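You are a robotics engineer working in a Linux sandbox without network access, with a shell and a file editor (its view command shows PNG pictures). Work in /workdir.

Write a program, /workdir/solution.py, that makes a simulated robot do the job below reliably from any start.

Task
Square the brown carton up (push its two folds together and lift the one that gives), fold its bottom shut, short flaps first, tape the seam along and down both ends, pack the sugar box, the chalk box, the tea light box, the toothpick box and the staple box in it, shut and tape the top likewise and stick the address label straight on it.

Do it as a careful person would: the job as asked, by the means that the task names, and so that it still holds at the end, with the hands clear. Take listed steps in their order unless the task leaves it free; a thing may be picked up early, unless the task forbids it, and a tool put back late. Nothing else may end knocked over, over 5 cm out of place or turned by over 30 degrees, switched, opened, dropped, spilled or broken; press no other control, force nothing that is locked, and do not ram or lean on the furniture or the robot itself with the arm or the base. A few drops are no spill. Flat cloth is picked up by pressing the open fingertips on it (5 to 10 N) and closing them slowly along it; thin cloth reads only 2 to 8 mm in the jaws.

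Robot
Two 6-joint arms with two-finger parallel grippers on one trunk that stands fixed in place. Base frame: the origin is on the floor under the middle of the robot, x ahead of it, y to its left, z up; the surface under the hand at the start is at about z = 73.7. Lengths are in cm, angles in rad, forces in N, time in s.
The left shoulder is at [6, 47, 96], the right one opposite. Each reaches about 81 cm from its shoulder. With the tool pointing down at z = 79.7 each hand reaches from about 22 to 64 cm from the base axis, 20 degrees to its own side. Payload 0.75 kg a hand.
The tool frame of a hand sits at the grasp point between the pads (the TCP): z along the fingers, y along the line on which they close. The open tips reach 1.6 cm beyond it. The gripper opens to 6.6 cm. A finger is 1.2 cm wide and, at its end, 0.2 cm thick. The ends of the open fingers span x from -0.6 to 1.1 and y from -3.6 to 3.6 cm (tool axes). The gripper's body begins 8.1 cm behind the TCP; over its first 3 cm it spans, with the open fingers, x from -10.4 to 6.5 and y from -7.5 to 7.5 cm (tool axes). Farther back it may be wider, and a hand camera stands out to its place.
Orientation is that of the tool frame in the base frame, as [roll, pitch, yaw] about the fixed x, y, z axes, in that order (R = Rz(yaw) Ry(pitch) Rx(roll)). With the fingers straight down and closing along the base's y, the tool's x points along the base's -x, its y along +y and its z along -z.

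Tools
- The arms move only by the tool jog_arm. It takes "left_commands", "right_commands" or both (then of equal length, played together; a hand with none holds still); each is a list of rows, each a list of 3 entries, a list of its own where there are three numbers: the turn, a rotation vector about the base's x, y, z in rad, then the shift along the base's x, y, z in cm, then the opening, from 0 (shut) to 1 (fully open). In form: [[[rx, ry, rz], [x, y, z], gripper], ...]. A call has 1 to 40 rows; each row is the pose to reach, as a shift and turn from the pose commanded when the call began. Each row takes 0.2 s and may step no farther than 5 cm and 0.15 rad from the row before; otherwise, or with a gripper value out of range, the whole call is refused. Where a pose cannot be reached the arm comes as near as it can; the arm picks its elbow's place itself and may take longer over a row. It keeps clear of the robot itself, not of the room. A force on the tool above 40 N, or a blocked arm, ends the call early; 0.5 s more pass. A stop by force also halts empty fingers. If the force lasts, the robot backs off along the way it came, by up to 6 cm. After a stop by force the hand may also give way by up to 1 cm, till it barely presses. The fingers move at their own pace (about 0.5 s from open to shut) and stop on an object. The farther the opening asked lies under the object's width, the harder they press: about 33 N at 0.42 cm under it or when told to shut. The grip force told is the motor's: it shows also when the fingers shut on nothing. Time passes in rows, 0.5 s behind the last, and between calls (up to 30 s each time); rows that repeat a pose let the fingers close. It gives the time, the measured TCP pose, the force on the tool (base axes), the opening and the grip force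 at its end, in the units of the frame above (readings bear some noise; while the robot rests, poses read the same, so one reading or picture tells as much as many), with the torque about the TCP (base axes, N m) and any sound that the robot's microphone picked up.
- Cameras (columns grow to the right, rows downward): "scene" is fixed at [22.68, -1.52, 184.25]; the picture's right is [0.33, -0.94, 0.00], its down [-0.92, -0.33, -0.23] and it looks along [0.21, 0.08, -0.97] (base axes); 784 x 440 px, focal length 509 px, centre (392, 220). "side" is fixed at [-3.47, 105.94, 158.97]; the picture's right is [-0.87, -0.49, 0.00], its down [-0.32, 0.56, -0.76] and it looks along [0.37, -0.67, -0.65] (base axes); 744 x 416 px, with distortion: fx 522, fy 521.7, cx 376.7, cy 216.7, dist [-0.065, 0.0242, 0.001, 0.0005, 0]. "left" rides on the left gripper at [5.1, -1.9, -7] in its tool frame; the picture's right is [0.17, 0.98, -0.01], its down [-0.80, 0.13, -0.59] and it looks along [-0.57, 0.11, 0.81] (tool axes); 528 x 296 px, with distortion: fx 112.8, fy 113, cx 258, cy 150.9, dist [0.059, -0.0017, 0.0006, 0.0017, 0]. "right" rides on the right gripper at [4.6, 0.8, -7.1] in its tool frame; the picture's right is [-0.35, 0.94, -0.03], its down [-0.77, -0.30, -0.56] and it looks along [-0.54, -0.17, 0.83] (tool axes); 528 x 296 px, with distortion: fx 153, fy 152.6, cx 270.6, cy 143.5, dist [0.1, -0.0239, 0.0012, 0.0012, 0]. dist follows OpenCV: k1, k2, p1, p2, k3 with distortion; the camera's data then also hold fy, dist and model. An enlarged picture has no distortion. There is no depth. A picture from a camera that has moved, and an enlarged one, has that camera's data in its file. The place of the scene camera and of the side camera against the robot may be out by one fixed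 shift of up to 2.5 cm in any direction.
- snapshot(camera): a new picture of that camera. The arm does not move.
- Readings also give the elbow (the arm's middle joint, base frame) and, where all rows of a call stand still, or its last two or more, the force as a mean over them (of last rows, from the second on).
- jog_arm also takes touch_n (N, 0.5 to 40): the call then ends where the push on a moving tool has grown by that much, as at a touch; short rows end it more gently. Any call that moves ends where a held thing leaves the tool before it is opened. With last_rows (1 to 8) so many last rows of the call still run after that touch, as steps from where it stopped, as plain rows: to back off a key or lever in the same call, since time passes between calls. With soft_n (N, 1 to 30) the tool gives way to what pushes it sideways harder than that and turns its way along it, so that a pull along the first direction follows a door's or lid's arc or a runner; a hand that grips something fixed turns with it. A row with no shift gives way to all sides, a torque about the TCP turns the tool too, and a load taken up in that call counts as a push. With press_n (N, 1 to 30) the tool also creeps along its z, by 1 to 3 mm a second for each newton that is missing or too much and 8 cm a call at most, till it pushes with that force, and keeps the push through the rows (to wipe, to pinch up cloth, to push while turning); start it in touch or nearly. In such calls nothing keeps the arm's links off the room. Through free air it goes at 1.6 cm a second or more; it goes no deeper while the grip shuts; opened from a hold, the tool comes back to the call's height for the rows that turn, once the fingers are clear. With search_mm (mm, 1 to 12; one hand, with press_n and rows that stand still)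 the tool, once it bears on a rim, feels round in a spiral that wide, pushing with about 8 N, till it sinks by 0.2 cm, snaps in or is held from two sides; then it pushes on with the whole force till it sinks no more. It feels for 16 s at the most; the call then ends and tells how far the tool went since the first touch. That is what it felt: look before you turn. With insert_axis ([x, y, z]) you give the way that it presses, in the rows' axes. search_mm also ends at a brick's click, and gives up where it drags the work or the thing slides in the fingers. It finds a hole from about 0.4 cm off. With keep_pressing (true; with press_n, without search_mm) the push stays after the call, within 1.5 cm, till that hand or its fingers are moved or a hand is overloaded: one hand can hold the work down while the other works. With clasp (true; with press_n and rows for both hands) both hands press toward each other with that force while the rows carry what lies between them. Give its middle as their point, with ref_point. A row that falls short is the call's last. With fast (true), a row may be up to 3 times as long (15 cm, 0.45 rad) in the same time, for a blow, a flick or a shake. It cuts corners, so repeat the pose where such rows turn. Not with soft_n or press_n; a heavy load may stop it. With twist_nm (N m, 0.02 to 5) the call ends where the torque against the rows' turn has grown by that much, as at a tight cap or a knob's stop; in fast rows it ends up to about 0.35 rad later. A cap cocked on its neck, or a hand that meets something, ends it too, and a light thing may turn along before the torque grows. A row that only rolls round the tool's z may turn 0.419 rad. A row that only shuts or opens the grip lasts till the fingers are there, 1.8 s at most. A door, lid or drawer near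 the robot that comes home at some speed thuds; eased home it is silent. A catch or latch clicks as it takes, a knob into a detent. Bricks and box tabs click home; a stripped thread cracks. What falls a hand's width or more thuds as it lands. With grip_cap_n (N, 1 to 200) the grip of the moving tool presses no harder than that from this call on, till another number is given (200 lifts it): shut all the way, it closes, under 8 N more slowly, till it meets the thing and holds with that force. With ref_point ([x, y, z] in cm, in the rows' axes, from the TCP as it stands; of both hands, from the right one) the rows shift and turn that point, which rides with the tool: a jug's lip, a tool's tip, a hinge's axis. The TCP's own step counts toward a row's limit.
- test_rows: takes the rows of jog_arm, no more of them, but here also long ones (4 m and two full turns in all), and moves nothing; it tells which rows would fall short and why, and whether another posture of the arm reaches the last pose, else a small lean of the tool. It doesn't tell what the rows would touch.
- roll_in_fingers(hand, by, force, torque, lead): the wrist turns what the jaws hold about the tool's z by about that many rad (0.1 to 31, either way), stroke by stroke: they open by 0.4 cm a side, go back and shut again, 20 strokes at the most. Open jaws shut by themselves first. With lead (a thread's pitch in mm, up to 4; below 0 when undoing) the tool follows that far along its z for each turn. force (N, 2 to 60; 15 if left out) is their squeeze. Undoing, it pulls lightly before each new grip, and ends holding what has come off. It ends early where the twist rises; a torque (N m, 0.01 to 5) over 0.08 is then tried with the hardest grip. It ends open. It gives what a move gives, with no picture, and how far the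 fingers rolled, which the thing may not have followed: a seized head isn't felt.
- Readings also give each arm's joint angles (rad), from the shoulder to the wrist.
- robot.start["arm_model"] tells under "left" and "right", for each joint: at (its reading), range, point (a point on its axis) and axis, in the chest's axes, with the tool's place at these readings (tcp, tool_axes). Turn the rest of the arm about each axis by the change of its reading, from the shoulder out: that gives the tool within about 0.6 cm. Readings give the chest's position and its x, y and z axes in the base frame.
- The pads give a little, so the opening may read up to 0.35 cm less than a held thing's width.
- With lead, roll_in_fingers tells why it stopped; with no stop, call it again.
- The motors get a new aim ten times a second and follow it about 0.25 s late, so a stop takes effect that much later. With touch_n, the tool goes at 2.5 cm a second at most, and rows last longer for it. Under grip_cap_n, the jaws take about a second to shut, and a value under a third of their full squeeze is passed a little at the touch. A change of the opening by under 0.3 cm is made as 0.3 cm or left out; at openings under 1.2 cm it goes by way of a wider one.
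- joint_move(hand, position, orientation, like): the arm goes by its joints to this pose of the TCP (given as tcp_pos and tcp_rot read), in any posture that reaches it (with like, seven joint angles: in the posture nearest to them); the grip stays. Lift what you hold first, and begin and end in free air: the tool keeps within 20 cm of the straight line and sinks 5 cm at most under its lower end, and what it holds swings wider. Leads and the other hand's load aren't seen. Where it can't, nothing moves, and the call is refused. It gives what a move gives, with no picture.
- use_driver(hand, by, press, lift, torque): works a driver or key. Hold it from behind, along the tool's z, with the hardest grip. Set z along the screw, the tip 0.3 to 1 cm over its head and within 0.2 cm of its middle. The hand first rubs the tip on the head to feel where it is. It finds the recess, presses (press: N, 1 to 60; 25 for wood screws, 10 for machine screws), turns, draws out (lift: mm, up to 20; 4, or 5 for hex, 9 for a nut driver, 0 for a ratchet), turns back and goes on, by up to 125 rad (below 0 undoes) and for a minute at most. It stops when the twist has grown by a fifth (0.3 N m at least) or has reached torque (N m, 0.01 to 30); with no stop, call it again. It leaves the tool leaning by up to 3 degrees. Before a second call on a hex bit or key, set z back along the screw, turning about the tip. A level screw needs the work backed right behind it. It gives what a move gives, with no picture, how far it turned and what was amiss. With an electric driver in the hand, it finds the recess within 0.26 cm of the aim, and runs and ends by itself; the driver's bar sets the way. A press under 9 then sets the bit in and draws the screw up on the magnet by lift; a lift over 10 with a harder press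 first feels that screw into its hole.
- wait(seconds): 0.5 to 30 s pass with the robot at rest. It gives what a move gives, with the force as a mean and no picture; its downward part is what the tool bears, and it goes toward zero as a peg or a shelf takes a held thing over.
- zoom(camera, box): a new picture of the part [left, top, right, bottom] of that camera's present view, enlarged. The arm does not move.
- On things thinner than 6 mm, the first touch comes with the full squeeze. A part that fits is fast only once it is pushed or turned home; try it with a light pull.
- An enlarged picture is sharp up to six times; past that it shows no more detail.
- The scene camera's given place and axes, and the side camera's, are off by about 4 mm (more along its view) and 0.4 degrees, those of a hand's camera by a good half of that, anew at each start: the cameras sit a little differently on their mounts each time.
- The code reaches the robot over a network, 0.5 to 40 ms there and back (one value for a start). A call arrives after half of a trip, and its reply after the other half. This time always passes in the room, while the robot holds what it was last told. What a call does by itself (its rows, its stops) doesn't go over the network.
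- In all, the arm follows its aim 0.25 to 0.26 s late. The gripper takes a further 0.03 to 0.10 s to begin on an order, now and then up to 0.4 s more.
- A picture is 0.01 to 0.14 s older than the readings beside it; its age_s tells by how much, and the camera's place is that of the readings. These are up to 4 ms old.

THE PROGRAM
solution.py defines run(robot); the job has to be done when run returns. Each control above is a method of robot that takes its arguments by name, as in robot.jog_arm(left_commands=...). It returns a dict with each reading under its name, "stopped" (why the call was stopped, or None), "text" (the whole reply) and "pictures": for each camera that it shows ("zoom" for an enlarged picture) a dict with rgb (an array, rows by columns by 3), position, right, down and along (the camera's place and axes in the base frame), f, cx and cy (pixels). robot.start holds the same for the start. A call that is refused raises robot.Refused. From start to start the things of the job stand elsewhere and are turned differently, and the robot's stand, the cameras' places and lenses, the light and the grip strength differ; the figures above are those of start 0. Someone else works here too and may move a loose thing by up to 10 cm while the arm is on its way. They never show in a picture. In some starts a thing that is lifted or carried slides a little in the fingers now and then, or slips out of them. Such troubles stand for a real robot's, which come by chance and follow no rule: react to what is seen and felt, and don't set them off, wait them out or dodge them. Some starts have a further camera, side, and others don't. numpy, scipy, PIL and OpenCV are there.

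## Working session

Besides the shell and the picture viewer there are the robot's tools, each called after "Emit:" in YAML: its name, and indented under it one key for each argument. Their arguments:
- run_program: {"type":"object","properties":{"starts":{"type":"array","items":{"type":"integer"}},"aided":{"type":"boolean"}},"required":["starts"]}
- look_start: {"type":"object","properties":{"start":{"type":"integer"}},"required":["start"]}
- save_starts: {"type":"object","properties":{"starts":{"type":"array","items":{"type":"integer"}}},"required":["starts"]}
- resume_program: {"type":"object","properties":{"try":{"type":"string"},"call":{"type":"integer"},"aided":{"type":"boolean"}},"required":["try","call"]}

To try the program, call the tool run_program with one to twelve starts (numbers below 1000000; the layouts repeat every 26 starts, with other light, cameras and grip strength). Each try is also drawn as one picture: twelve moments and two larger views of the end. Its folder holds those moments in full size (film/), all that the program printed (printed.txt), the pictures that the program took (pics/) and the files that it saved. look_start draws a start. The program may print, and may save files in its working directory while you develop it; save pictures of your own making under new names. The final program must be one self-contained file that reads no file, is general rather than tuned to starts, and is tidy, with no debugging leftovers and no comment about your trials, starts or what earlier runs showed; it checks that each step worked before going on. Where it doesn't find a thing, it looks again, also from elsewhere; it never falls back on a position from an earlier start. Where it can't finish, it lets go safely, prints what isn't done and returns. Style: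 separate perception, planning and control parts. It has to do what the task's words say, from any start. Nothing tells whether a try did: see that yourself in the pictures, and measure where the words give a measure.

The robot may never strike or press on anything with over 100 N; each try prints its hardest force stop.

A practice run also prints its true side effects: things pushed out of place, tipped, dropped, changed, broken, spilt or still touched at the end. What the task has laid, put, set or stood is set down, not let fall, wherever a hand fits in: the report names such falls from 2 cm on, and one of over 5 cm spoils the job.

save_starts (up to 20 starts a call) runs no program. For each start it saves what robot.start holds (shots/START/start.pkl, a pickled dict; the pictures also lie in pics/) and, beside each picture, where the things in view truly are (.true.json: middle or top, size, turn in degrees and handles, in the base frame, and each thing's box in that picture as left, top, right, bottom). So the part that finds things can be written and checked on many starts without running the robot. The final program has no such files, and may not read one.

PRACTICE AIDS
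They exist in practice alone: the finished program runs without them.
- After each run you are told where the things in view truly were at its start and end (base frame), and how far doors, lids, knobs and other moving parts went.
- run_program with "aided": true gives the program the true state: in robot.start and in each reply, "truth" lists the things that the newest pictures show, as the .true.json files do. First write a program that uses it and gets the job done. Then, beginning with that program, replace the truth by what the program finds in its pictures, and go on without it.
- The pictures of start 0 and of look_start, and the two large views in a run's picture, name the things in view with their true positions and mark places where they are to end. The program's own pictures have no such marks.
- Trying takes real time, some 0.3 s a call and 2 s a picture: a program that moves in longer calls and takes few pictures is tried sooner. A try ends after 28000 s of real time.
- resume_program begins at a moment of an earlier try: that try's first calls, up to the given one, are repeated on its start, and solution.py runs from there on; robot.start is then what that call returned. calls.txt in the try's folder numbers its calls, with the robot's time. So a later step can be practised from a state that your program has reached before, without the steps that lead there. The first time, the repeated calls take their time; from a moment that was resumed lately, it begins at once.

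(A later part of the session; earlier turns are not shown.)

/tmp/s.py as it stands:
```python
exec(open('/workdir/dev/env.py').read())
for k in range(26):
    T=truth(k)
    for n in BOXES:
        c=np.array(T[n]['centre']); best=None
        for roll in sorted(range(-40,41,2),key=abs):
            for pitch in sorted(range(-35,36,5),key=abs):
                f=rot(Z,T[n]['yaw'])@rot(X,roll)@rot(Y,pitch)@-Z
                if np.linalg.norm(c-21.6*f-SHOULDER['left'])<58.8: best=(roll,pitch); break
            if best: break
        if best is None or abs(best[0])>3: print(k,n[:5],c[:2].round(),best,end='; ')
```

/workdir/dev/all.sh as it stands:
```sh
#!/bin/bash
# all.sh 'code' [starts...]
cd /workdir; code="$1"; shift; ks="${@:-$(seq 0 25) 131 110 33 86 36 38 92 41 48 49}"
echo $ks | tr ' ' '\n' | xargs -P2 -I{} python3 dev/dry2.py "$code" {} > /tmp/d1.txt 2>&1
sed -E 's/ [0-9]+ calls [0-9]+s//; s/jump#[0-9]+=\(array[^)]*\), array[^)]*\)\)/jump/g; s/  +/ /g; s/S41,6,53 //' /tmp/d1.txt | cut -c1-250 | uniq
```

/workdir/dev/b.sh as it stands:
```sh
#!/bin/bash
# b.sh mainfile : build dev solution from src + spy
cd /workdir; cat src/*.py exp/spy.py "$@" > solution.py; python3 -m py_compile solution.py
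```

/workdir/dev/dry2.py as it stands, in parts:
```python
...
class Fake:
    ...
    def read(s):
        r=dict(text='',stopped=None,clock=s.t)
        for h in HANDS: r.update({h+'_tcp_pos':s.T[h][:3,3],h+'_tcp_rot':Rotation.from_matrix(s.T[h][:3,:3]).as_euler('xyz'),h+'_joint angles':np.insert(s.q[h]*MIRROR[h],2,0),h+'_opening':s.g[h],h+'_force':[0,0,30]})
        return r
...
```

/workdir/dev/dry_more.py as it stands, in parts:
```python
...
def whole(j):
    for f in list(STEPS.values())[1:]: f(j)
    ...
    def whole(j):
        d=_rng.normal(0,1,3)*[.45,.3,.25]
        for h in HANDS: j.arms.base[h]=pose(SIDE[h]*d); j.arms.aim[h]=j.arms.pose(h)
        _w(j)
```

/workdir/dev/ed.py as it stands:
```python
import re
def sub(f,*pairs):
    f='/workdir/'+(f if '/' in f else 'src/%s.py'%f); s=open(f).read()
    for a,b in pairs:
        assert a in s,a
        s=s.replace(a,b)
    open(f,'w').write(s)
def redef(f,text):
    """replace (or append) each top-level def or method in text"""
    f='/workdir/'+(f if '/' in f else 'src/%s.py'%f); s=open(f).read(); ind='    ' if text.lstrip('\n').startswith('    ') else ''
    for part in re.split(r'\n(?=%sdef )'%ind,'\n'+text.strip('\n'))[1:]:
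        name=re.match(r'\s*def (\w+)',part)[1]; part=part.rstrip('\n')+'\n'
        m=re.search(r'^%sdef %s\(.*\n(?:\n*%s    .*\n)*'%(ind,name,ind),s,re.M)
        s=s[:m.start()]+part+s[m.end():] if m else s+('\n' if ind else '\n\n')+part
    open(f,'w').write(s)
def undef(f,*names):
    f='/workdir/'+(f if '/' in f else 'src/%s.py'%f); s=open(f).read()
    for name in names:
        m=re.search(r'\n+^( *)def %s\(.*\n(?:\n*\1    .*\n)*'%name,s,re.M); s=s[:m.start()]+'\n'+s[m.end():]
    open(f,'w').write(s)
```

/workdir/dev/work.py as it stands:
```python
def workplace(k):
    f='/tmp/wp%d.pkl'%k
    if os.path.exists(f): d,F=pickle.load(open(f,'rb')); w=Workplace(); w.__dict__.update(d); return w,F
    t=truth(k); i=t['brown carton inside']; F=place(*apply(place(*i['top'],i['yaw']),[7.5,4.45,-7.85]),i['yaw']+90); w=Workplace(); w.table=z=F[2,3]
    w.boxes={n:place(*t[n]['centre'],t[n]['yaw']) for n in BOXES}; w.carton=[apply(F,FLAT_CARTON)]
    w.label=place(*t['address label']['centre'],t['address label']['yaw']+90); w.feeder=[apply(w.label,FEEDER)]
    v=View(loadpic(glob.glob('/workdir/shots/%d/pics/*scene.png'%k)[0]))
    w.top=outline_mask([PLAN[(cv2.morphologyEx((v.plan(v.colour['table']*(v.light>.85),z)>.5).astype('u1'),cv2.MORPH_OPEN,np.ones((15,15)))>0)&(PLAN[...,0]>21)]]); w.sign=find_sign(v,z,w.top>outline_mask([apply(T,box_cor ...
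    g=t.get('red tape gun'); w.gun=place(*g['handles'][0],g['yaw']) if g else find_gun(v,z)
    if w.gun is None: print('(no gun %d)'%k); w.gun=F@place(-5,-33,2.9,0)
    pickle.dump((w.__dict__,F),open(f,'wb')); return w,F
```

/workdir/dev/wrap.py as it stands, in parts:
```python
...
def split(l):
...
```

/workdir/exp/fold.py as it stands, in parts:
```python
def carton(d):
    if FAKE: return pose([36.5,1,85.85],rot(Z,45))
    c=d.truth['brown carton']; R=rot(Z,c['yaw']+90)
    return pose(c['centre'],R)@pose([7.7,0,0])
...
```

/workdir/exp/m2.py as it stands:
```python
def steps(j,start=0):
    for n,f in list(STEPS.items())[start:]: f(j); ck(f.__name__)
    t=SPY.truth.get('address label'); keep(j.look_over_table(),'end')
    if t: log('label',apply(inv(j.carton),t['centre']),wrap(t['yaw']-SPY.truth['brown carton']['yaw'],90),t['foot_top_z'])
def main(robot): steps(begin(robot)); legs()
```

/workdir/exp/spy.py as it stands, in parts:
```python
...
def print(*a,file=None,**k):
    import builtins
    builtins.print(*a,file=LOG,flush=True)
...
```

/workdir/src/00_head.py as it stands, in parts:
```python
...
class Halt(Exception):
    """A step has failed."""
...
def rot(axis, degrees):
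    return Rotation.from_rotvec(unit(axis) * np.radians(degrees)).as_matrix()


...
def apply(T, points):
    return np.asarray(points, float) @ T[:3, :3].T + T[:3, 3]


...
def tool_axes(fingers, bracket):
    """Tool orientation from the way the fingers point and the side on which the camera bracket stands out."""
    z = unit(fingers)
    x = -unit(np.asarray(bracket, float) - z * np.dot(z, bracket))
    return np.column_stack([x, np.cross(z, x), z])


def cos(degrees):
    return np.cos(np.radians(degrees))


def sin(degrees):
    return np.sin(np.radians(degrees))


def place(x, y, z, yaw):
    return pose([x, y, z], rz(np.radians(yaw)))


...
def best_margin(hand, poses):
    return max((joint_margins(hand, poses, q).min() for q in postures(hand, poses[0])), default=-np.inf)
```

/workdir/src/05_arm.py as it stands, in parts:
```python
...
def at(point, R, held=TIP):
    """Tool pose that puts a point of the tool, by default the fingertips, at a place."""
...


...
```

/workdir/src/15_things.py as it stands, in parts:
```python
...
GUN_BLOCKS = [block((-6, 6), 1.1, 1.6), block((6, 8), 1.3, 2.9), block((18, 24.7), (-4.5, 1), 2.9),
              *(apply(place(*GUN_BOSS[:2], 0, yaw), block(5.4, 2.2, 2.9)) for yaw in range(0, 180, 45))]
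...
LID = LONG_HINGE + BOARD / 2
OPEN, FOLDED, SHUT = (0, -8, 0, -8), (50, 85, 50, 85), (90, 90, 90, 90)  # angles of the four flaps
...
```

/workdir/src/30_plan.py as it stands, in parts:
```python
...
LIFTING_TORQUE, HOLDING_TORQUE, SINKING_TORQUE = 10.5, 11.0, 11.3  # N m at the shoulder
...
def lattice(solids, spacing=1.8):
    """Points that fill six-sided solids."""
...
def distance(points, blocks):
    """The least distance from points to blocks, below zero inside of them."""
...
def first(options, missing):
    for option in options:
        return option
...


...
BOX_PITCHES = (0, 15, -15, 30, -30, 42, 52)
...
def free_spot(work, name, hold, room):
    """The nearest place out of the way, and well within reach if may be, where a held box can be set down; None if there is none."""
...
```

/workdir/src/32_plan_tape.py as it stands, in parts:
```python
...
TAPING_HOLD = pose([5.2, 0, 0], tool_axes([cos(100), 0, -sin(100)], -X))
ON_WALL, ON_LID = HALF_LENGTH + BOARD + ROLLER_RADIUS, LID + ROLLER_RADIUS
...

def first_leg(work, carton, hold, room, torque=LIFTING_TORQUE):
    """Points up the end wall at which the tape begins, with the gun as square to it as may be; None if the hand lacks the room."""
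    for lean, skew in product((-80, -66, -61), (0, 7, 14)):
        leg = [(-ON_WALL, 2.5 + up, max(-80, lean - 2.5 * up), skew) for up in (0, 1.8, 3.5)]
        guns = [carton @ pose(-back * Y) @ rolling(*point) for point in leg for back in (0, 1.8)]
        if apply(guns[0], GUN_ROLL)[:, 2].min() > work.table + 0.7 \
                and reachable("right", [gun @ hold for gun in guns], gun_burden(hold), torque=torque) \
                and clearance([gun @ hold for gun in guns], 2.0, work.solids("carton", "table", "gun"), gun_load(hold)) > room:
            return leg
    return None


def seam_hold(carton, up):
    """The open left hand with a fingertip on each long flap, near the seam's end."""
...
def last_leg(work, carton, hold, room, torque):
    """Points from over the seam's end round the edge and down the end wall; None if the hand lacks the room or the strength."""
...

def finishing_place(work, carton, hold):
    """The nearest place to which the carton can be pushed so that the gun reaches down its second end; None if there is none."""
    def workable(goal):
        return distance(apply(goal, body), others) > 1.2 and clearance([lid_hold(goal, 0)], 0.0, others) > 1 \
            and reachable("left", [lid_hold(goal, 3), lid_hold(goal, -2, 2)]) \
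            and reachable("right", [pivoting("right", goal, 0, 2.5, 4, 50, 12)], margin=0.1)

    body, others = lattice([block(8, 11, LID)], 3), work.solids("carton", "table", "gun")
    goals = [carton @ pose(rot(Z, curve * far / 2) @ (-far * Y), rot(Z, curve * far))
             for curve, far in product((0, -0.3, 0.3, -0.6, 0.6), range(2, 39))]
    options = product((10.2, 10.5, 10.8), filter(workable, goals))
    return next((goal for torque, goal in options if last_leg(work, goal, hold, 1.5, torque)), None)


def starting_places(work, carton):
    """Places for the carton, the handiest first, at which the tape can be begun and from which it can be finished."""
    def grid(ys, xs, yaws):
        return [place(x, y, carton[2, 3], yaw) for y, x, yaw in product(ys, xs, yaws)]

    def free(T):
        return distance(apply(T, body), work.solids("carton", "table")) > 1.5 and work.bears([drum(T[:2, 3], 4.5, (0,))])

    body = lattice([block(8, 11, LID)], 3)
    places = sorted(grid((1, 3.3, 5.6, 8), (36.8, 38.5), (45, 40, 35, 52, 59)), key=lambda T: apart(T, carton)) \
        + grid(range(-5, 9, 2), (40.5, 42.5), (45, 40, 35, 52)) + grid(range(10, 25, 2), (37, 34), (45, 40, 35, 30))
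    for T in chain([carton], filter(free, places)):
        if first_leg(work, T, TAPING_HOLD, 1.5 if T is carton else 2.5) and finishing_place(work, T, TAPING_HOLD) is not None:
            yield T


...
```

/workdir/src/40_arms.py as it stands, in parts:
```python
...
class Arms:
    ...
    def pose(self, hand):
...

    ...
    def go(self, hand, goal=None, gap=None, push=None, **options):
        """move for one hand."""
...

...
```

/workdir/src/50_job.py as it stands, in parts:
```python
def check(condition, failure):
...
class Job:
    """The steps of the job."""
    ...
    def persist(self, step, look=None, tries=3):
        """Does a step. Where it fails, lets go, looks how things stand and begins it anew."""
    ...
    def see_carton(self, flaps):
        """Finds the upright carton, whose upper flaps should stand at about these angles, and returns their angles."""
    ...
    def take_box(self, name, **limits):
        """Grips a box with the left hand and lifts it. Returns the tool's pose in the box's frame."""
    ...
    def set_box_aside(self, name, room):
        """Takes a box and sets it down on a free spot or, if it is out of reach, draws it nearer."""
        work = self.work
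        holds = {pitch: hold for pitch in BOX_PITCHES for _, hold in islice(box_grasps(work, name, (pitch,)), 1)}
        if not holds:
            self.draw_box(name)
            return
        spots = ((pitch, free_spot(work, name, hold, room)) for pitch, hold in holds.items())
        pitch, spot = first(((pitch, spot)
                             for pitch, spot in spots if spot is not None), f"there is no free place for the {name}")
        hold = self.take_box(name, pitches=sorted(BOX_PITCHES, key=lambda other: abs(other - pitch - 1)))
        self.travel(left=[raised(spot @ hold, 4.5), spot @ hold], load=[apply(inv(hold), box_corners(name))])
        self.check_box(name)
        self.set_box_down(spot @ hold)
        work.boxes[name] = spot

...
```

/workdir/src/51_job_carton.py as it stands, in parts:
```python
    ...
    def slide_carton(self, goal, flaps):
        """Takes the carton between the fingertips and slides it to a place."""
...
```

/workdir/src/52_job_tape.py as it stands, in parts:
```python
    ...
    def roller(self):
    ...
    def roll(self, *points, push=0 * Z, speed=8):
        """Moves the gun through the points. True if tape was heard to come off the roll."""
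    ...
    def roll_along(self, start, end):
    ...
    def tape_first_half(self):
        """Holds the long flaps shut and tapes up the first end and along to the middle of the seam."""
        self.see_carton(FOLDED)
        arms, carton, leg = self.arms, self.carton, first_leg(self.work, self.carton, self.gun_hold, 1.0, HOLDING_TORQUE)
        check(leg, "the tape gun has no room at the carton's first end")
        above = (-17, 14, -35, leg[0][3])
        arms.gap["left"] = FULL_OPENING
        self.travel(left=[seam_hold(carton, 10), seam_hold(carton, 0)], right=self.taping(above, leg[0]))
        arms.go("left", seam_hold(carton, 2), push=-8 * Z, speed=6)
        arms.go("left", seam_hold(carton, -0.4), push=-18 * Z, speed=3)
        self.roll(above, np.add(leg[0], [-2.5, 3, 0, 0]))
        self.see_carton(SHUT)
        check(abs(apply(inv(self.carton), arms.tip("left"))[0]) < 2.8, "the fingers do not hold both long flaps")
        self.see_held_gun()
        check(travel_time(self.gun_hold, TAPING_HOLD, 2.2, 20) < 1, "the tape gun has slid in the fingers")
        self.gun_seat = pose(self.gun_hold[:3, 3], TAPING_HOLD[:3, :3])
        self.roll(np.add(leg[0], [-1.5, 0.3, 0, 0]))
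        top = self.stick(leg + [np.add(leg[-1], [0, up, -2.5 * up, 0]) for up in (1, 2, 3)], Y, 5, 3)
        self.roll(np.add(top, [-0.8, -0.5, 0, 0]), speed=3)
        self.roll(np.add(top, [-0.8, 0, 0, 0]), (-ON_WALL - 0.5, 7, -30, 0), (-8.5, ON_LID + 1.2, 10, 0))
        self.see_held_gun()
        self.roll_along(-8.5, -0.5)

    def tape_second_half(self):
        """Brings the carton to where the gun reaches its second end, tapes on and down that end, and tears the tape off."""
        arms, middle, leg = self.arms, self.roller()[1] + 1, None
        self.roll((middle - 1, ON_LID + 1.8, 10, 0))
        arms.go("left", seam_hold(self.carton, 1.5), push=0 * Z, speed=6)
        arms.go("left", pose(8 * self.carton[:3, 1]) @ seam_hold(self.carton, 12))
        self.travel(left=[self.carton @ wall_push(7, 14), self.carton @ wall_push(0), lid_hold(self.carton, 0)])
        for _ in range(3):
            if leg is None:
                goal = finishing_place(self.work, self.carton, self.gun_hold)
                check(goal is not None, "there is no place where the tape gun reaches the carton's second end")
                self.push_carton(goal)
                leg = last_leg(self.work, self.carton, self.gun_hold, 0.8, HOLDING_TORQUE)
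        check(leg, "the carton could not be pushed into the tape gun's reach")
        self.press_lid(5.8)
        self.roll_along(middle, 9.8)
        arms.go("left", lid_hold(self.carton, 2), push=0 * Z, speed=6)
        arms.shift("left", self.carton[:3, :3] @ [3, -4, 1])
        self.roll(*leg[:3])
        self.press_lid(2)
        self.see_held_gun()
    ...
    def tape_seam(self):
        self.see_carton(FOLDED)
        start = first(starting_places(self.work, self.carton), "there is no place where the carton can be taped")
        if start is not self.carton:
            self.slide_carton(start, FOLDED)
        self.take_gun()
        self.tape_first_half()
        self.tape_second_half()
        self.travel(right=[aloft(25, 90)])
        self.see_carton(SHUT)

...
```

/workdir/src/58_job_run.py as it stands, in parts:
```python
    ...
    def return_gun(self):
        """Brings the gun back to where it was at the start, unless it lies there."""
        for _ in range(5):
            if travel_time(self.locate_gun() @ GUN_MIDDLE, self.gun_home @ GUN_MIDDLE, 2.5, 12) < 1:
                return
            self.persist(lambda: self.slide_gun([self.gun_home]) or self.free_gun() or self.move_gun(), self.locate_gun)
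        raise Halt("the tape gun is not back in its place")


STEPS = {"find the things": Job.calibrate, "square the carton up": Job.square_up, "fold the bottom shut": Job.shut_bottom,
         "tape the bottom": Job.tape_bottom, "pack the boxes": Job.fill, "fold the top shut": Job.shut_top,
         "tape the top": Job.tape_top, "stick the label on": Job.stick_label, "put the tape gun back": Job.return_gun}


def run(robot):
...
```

```bash
cd /workdir && python3 - <<'P'
exec(open('dev/ed.py').read())
sub('32_plan_tape',('''        if first_leg(work, T, TAPING_HOLD, 1.5 if T is carton else 2.5) and finishing_place(work, T, TAPING_HOLD) is not None:
''','''        room, torque = (1.5, 10.75) if T is carton else (2.5, LIFTING_TORQUE)
        if first_leg(work, T, TAPING_HOLD, room, torque) and finishing_place(work, T, TAPING_HOLD) is not None:
'''),('def first_leg(work, carton, hold, room, torque=LIFTING_TORQUE):','def first_leg(work, carton, hold, room, torque):'))
sub('52_job_tape',('''        start = first(starting_places(self.work, self.carton), "there is no place where the carton can be taped")
        if start is not self.carton:
            self.slide_carton(start, FOLDED)
''','''        for _ in range(3):
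            start = first(starting_places(self.work, self.carton), "there is no place where the carton can be taped")
            if start is self.carton:
                break
            self.slide_carton(start, FOLDED)
'''))
sub('58_job_run',('''        raise Halt("the tape gun is not back in its place")
''','''        raise Halt("the tape gun is not back in its place")

    def tidy_up(self):
        if distance(apply(self.gun_home, lattice(GUN_BLOCKS, 2.5)), self.work.carton) < 4:
            aside = pose(6 * Y) @ self.carton
            self.persist(lambda: self.slide_carton(aside, SHUT), lambda: self.see_carton(SHUT))
        self.return_gun()
'''),('"put the tape gun back": Job.return_gun','"put the tape gun back": Job.tidy_up'))
P
for p in 1 2 3; do PERT=$p dev/all.sh 'whole(j)' 41 38; done; sed -n 1,60p exp/spy.py | cut -c1-220
```

```text
b10 P47,-8,46 S38,-0,48 S37,10,45 FAIL [('tape_top', 934), ('tape', 778), ('persist', 74), ('tape_seam', 771), ('tape_second_half', 742), ('<lambda>', 27), ('<lambda>', 25)] TypeError: 'NoneType' object is not subscriptable
38 pack_box/l/tq=10.8 roll/r/tq=10.8
LIFT1 P44,-5,47 P54,-11,55 S41,12,54 LIFT0 41 push_folds/r/elbow=0.4 lift_gun/r/tq=10.8 pack_box/l/tq=10.8
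b10 P47,-9,45 S37,10,45 P56,-6,52 LIFT0 38 pack_box/l/tq=10.8 push_carton/l/jump roll/r/tq=10.8 tape_second_half/r/tq=10.8 slide_carton/r/elbow=0.4
LIFT1 P45,-5,51 S34,14,40 P55,-9,47 S41,11,54 LIFT0 41 push_folds/r/elbow=0.4 lift_gun/r/tq=10.8 pack_box/l/tq=11.1 pack_box/l/j1=0.01 roll/r/tq=11.1 push_carton/l/jump push_carton/r/tq=10.9 tape_second_half/r/tq=11.0
b10 P45,-8,45 S38,-0,48 S37,10,45 P57,-8,52 S41,12,53 LIFT0 38 pack_box/l/tq=10.7
LIFT1 P44,-5,47 S38,-0,48 P54,-11,53 S41,13,52 LIFT0 41 push_folds/r/elbow=0.4 lift_gun/r/tq=10.7 pack_box/l/tq=10.7 roll/r/tq=10.8

import pickle, os, glob, traceback, sys, time
from PIL import Image
np.set_printoptions(precision=1, suppress=True, linewidth=160)
LOG=open('log.txt','a'); FAKE=os.getcwd()=='/tmp/dry'
def log(*a): print(*(('%.1f'%x if isinstance(x,float) else x) for x in a),file=LOG,flush=True)
class Spy:
    def __init__(s,robot):
        s.r,s.start,s.Refused,s.n,s.truth,s.k=robot,robot.start,robot.Refused,0,{},0; s.note(robot.start); s.job=None
    def note(s,r):
        s.fresh={t['name']:t for t in r.get('truth',[])}; last=s.__dict__.setdefault('last',{}); A=s.job.arms if s.__dict__.get('job') else None
        for n in (*BOXES,'red tape gun','brown carton','label feeder'):
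            if n in s.fresh and A and 'left_tcp_pos' in r:
                p=np.array(s.fresh[n]['centre']); d=min(np.linalg.norm(p-r[h+'_tcp_pos']) for h in HANDS); far=d>(5 if n in BOXES else 20)
                rel=apply(inv(pose(r['left_tcp_pos'],Rotation.from_euler('xyz',r['left_tcp_rot']).as_matrix())),p); held=n in BOXES and d<4 and r['left_finger_force']>5 and r['left_opening']>2
                if n in last:
                    q,f,rl,hl=last[n]
                    if far and f and np.linalg.norm(p-q)>1.5 and (n not in BOXES or n in s.job.work.boxes) and not any(x.name=='set_box_aside' and 'blend' in (x.line or '') for x in traceback.extract_stack()): log('MOVED
                    if held and hl and np.linalg.norm(rel-rl)>1.8: log('SLID#%d'%s.n,n,rel-rl)
                last[n]=(p,far,rel,held)
        s.truth.update(s.fresh)
    def __getattr__(s,name):
        def call(**k):
            r=getattr(s.r,name)(**k); s.n+=1; s.note(r)
            if name in('jog_arm','joint_move','wait') and s.job:
                A=s.job.arms; A.reading=r; o=['#%d'%s.n]
                for h in HANDS:
                    if h+'_commands' in k: o+=[h[0],A.tip(h),'e',A.tip(h)-apply(A.aim[h],TIP),'F',np.round(r[h+'_force']).astype(int),'o',r[h+'_opening']]
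                log(*o,*(['R',s.job.roller()] if s.__dict__.get('gunlog') and 'right_commands' in k else []),s.state())
                ex=[l for l in r['text'].split('\n') if not l.startswith(('clock','left_','right_','chest','left joints','right joints','stops so far','stopped in'))]
                if ex or r['stopped']: log('  !%d'%s.n,(r['stopped'] or '')[:90],*ex,*([np.round(A.joints(h)-A.zero[h],2).tolist() for h in HANDS] if 'out of' in r['text'] else []))
            return r
        return call
    def state(s):
        c=s.fresh.get('brown carton')
        a={''.join(w[0] for w in n.split()[2:4]):t['now'] for n,t in s.fresh.items() if 'now' in t}
        t=s.fresh.get('address label')
        if t and c and t['centre'][2]>c['centre'][2]+4 and np.linalg.norm(np.subtract(t['centre'],c['centre']))<20: return '| L%s %d t%d C%s %d'%(np.array(t['centre']),t['yaw'],t['tilt'],np.array(c['centre']),c['yaw']+90
        return '| '+' '.join('%s%.0f'%kv for kv in sorted(a.items()) if abs(kv[1])>1.5 and kv[0] not in('bw','rw'))+(' C%s %d %d'%(np.array(c['centre']),c['yaw'],c['tilt']) if c else '')
def keep(v,name,solids=()):
    SPY.k+=1; im=np.ascontiguousarray((255*(v.rgb/255)**.75).astype('u1'))
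    for s in solids: cv2.polylines(im,[cv2.convexHull(np.round(v.project(s)*16).astype(np.int32))],True,(0,255,0),1,cv2.LINE_AA,4)
    Image.fromarray(im).save('v%04d_%s.png'%(SPY.n,name))
_View=View.__init__
def _v(s,picture,correction=pose(),grey=None):
    _View(s,picture,correction,grey)
    if SPY.job is not None:
        SPY.view=s; pickle.dump((picture,correction.copy(),grey,dict(SPY.truth),dict(SPY.fresh),{k:v for k,v in SPY.job.arms.reading.items() if k!='pictures'},SPY.job.arms.solids(),both(SPY.job.arms.pose)),open('p%04d.pk
View.__init__=_v
_fc=fit_carton
def fit_carton(view,guess,shape,spread=()):
    r=_fc(view,guess,shape,spread); keep(view,'carton',moved(r[0],shape(*r[1])) if r else moved(guess,shape(*[0]*len(spread))))
    if r:
        c=SPY.fresh.get('brown carton'); D=inv(guess)@r[0]; e=''
        if c and SPY.job.carton is not None: E=inv(r[0])@place(*c['centre'],c['yaw']+90); e='err %.1f %.1f %.0f'%(E[0,3]-7.7*np.sign(E[0,3]),E[1,3],wrap(heading(E[:3,0]),180))
        if apart(guess,r[0])>3.5 or c and SPY.job.carton is not None and abs(r[0][2,3]-SPY.job.work.table)>3 and np.hypot(abs(E[0,3])-7.7,E[1,3])>1.4: log('  fit#%d'%SPY.n,D[:2,3],'%.0f'%heading(D[:3,0]),np.round(r[1]).a
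    else: log('  fit#%d None'%SPY.n,SPY.state())
    return r
def side(name,p,size=45):
    if 'side' not in SPY.cams: return
```

```bash
cd /workdir && python3 - <<'P'
exec(open('dev/ed.py').read())
sub('32_plan_tape',('def finishing_place(work, carton, hold):','def finishing_place(work, carton, hold, at_a_pinch=False):'),
('''    options = product((10.2, 10.5, 10.8), filter(workable, goals))
    return next((goal for torque, goal in options if last_leg(work, goal, hold, 1.5, torque)), None)
''','''    limits = [(1.5, 10.2), (1.5, 10.5), (1.5, 10.8)] + at_a_pinch * [(0.9, 10.8), (0.9, HOLDING_TORQUE)]
    return next((goal for limit, goal in product(limits, filter(workable, goals)) if last_leg(work, goal, hold, *limit)), None)
'''))
sub('52_job_tape',('finishing_place(self.work, self.carton, self.gun_hold)','finishing_place(self.work, self.carton, self.gun_hold, at_a_pinch=True)'))
P
PERT=1 dev/all.sh 'whole(j)' 38 0; dev/b.sh exp/m2.py && echo built
```

```text
P47,-10,43 S38,-0,48 P52,-10,53 LIFT0 0 pack_box/l/tq=10.8 tape_second_half/l/j3=-0.09 tape_second_half/l/jump
b10 P47,-8,46 S38,-0,48 S37,10,45 P55,-4,55 S41,12,53 LIFT0 38 pack_box/l/tq=10.8 roll/r/tq=10.8 tape_second_half/r/tq=10.8
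built
```

```bash
cd /workdir && PERT=1 python3 dev/dry2.py '
_j=r.jog_arm
def jj(**k):
    n=len(r.warn); o=_j(**k)
    if len(r.warn)>n and "second" in list(r.warn)[-1][0]: print([f.line for f in traceback.extract_stack() if f.name=="tape_second_half"], r.q["left"])
    return o
r.jog_arm=jj
whole(j)' 0; PERT=2 python3 dev/dry2.py '
_j=r.jog_arm
def jj(**k):
    n=len(r.warn); o=_j(**k)
    if len(r.warn)>n and "second" in list(r.warn)[-1][0]: print([f.line for f in traceback.extract_stack() if f.name=="tape_second_half"], r.q["left"])
    return o
r.jog_arm=jj
whole(j)' 22; cat dev/env.py | head -12 | cut -c1-250
```

```text
P47,-10,43 S38,-0,48 [''] [-1.12  0.27  2.07 -4.75  0.25  1.36]
P52,-10,53 S41,6,53 LIFT0 0 479 calls 1264s pack_box/l/tq=10.8 tape_second_half/l/j3=-0.09 tape_second_half/l/jump#370=(array([-3.54,  0.06,  0.37]), array([-4.3 ,  0.11,  1.05]))
b8 [''] [-1.11 -0.37  2.14 -0.07  0.56 -3.05]
P44,-8,46 P48,-12,45 S41,6,53 LIFT0 22 497 calls 1281s tape_second_half/l/j5=0.0 peel_label/r/hit=-0.2
import os,sys,glob,pickle,json
sys.path.insert(0,'/workdir/dev'); import geo
from layouts import truth
from PIL import Image
for f in sorted(glob.glob('/workdir/src/[0-4]*.py')): exec(compile(open(f).read(),f,'exec'))
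exec(compile(''.join(open(f).read() for f in sorted(glob.glob('/workdir/src/[5-9]*.py'))),'50_job','exec'))
np.set_printoptions(precision=2,suppress=True,linewidth=200)
G=globals()
def Hrel(rel,al=3): return inv(pose([al,0,0.3],tool_axes([cos(rel),0,-sin(rel)],-X)))
def loadpic(f):
    p=json.load(open(f[:-4]+'.json')); p['rgb']=np.array(Image.open(f).convert('RGB')); return p
def show(ims,cols=None,s=1):
```

```bash
cd /workdir && cat > /tmp/c.py <<'P'
_j=r.jog_arm
SRC=''.join(open(f).read() for f in sorted(glob.glob('/workdir/src/[5-9]*.py'))).split('\n')
def jj(**k):
    o=_j(**k); ln=[f.lineno for f in traceback.extract_stack() if f.name in("tape_second_half",)]
    if ln and 'left_commands' in k: print(SRC[ln[0]-1].strip()[:70], r.q["left"])
    return o
r.jog_arm=jj
whole(j)
P
PERT=1 python3 dev/dry2.py "$(cat /tmp/c.py)" 0 | tail -18; PERT=2 python3 dev/dry2.py "$(cat /tmp/c.py)" 22 | head -4
```

```text
arms.go("left", pose(8 * self.carton[:3, 1]) @ seam_hold(self.carton,  [-1.24 -0.14  2.21 -5.46  0.47  2.02]
self.travel(left=[self.carton @ wall_push(7, 14), self.carton @ wall_p [-1.25 -0.11  2.04  0.41  0.74 -0.85]
self.travel(left=[self.carton @ wall_push(7, 14), self.carton @ wall_p [-1.25 -0.08  2.1   0.41  0.74 -0.85]
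P52,-10,53 self.push_carton(goal) [-1.18  0.06  2.    0.39  0.67 -0.79]
self.push_carton(goal) [-1.14  0.38  2.02  0.68  0.36 -1.09]
self.push_carton(goal) [-0.98  0.78  1.23  0.26  0.65 -0.51]
self.push_carton(goal) [-1.    0.71  1.34  0.29  0.6  -0.55]
self.push_carton(goal) [-1.01  0.5   1.28  0.22  0.86 -0.46]
self.press_lid(5.8) [-0.65  0.78  1.38 -1.5   0.54  1.36]
self.press_lid(5.8) [-0.65  0.8   1.4  -1.48  0.54  1.36]
arms.go("left", lid_hold(self.carton, 2), push=0 * Z, speed=6) [-0.65  0.71  1.37 -1.42  0.55  1.28]
arms.shift("left", self.carton[:3, :3] @ [3, -4, 1]) [-0.6   0.86  1.09 -1.2   0.64  1.03]
self.press_lid(2) [-0.73  0.9   1.13 -1.29  0.51  1.09]
self.press_lid(2) [-0.73  0.92  1.14 -1.28  0.5   1.09]
arms.go("left", lid_hold(self.carton, 2, 2), push=0 * Z, speed=6) [-0.73  0.83  1.12 -1.22  0.52  1.01]
arms.go("left", lid_hold(self.carton, 20, 12)) [-0.51  0.29  1.47 -1.02  0.8   0.84]
self.park("left") [ 1.43 -0.22  1.76  0.    1.59 -0.14]
S41,6,53 LIFT0 0 479 calls 1264s pack_box/l/tq=10.8 tape_second_half/l/j3=-0.09 tape_second_half/l/jump#370=(array([-3.54,  0.06,  0.37]), array([-4.3 ,  0.11,  1.05]))
b8 arms.go("left", seam_hold(self.carton, 1.5), push=0 * Z, speed=6) [-1.02  0.02  2.11 -0.45  0.22 -2.61]
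arms.go("left", pose(8 * self.carton[:3, 1]) @ seam_hold(self.carton,  [-1.11 -0.37  2.14 -0.07  0.56 -3.05]
self.travel(left=[self.carton @ wall_push(7, 14), self.carton @ wall_p [-1.29 -0.27  2.01  0.29  0.97 -0.63]
P44,-8,46 self.push_carton(goal) [-1.22 -0.14  1.95  0.27  0.88 -0.58]
```

```bash
cd /workdir && python3 - <<'P'
exec(open('/workdir/dev/env.py').read())
def held(c,yaw,up,slope=45): return c @ at([0, 7.5, LID + up], rot(Z, yaw) @ tool_axes([0, -cos(slope), -sin(slope)], -Z), [-0.6, 0, 1.6])
rng=np.random.default_rng(0)
for name,(x,y,z,a) in dict(top=(38.1,-.3,79.2,47),bottom=(37,0,86.6,44)).items():
    R=[]
    for i in range(60):
        c=place(x+rng.normal(0,1),y+rng.normal(0,1.2),z+rng.uniform(-1,1),a+rng.normal(0,3))
        old=lambda yaw:best_margin('left',[held(c,yaw,z) for z in (12,5,0)])
        def full(yaw): return best_margin('left',[held(c,yaw,z) for z in (10,7,4,2,0)]+[pose(8*s*c[:3,1])@held(c,yaw,1.5+10.5*s) for s in np.linspace(0,1,9)])
        Y_=(-22,-26,-30,-14,-6)
        y0=max(Y_,key=lambda v:min(.06,old(v))); y1=max(Y_,key=lambda v:min(.06,full(v)))
        R.append((y0,old(y0),full(y0),y1,full(y1)))
    R=np.array(R); print(name,np.sort(R[:,1])[:8],np.sort(R[:,2])[:12],np.sort(R[:,4])[:12],np.unique(R[:,0],return_counts=True),np.unique(R[:,3],return_counts=True),sep='\n')
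P
```

```text
top
[0.07 0.08 0.08 0.08 0.08 0.08 0.08 0.08]
[0.03 0.03 0.03 0.04 0.05 0.05 0.05 0.07 0.08 0.08 0.08 0.08]
[0.07 0.08 0.08 0.08 0.08 0.08 0.08 0.08 0.08 0.08 0.08 0.09]
(array([-30., -26., -22.,  -6.]), array([20, 21, 14,  5]))
(array([-30., -26., -22.,  -6.]), array([19, 24, 10,  7]))
bottom
[0.06 0.07 0.08 0.09 0.09 0.09 0.09 0.1 ]
[-0.03 -0.01 -0.    0.    0.02  0.03  0.04  0.04  0.04  0.06  0.06  0.09]
[0.06 0.09 0.09 0.09 0.1  0.11 0.11 0.11 0.11 0.11 0.12 0.12]
(array([-26., -22.]), array([ 1, 59]))
(array([-30., -26., -22.]), array([ 1,  9, 50]))
```

```bash
cd /workdir && python3 - <<'P'
exec(open('dev/ed.py').read())
redef('32_plan_tape','''def seam_hold(carton):
    """The open left hand's path down till a fingertip is on each long flap, near the seam's end, and its path away."""
    def paths(yaw):
        held = at([0, 7.5, LID], rot(Z, yaw) @ tool_axes([0, -1, -1], -Z), [-0.6, 0, 1.6])
        return [[carton @ pose([0, y, up]) @ held for y, up in way]
                for way in (((0, 10), (0, 5), (0, 2), (0, -0.4)), np.linspace((0, 1.5), (8, 12), 5))]

    return max(map(paths, (-22, -26, -30, -14, -6)), key=lambda ways: min(0.06, best_margin("left", ways[0] + ways[1])))
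''')
sub('52_job_tape',('''        """Holds the long flaps shut and tapes up the first end and along to the middle of the seam."""''','''        """Holds the long flaps shut while it tapes up the first end and along to the middle of the seam."""'''),
('''        above = (-17, 14, -35, leg[0][3])
''','''        above, (down, away) = (-17, 14, -35, leg[0][3]), seam_hold(carton)
'''),('left=[seam_hold(carton, 10), seam_hold(carton, 0)],','left=down + away,'),
('seam_hold(carton, 2), push','down[2], push'),('seam_hold(carton, -0.4), push','down[3], push'),
('''        self.roll_along(-8.5, -0.5)
''','''        self.roll_along(-8.5, -0.5)
        self.roll((self.roller()[1], ON_LID + 1.8, 10, 0))
        arms.go("left", away[0], push=0 * Z, speed=6)
        with suppress(FellShort):
            arms.go("left", away[-1])
'''),('''        self.roll((middle - 1, ON_LID + 1.8, 10, 0))
        arms.go("left", seam_hold(self.carton, 1.5), push=0 * Z, speed=6)
        arms.go("left", pose(8 * self.carton[:3, 1]) @ seam_hold(self.carton, 12))
''',''))
P
grep -n seam_hold src/*.py exp/*.py | cut -c1-120; PERT=1 dev/all.sh 'whole(j)' 2>&1 | sed -E 's/ [a-z_]+\/[lr]\/(tq=10\.[789]|tq=11.0|elbow=0.4[01]?)//g'
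```

```text
src/32_plan_tape.py:60:def seam_hold(carton):
src/52_job_tape.py:163:        above, (down, away) = (-17, 14, -35, leg[0][3]), seam_hold(carton)
Still running in the background as job /tmp/bash_jobs.1000/fa0895f27154 (pid 26906).
```

```bash
cd /workdir && cat /tmp/bash_jobs.1000/fa0895f27154/stdout | sed -E 's/[PS]-?[0-9]+,-?[0-9]+,[0-9]+ //g' | tr '\n' '|'; dev/b.sh exp/m2.py && echo built
```

```text
src/32_plan_tape.py:60:def seam_hold(carton):|src/52_job_tape.py:163:        above, (down, away) = (-17, 14, -35, leg[0][3]), seam_hold(carton)|h4 b21 1|LIFT0 0|h4 b3 2|h6 b31 3 upend/r/jump2|h1 4|b6 5|h11 6|h6 h1 7|b18 8|b7 9|h11 11|LIFT0 10 draw_box/l/j1=-0.01 lift_gun/r/hit=0.1|Trying again: the left hand cannot reach [50. 22. 77.].|Trying again: the left hand cannot reach [50. 22. 77.].|FAIL [('fill', 926), ('pack', 834), ('persist', 80), ('<lambda>', 834), ('fetch_box', 824), ('set_box_aside', 238), ('travel', 27), ('route', 118)] Halt: the left hand cannot reach [50. 22. 77.]|12|b5 h11 13|h15 14|h13 16 draw_box/l/j1=-0.0|LIFT0 15|h3 17 peel_label/r/hit=0.2|h6 LIFT0 18|h6 Trying again: the toothpick box cannot be taken from above.|Trying again: the toothpick box cannot be taken from above.|FAIL [('fill', 926), ('pack', 834), ('persist', 80), ('<lambda>', 834), ('fetch_box', 830)] Halt: the toothpick box cannot be taken from above|19|LIFT0 20|h7 b6 21|b8 b22 22|h16 23|h11 24|h4 b15 25|h4 b18 131|h7 110|h6 33 peel_label/r/hit=-0.5|b4 36|h3 h17 86|b10 LIFT0 38|LIFT1 h7 LIFT0 h4 92 upend/r/jump|b2 48|h3 LIFT0 49|LIFT1 LIFT0 41|built
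```

```bash
cd /workdir && python3 - <<'P'
exec(open('dev/ed.py').read())
sub('50_job',('''        spots = ((pitch, free_spot(work, name, hold, room)) for pitch, hold in holds.items())
        pitch, spot = first(((pitch, spot)
                             for pitch, spot in spots if spot is not None), f"there is no free place for the {name}")
        hold = self.take_box(name, pitches=sorted(BOX_PITCHES, key=lambda other: abs(other - pitch - 1)))
''','''        crowded = f"there is no free place for the {name}"
        pitch = first((pitch for pitch, hold in holds.items() if free_spot(work, name, hold, room) is not None), crowded)
        hold = self.take_box(name, pitches=sorted(BOX_PITCHES, key=lambda other: abs(other - pitch - 1))[:3])
        spot = free_spot(work, name, hold, room)
        check(spot is not None, crowded)
'''))
P
PERT=1 dev/all.sh 'whole(j)' 12 19; dev/b.sh exp/m2.py && echo built
```

```text
P45,-7,46 P48,-12,44 LIFT0 12 pack_box/l/tq=11.0
h6 P48,-8,48 Trying again: the toothpick box cannot be taken from above.
Trying again: the toothpick box cannot be taken from above.
FAIL [('fill', 927), ('pack', 835), ('persist', 80), ('<lambda>', 835), ('fetch_box', 831)] Halt: the toothpick box cannot be taken from above
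19
built
```

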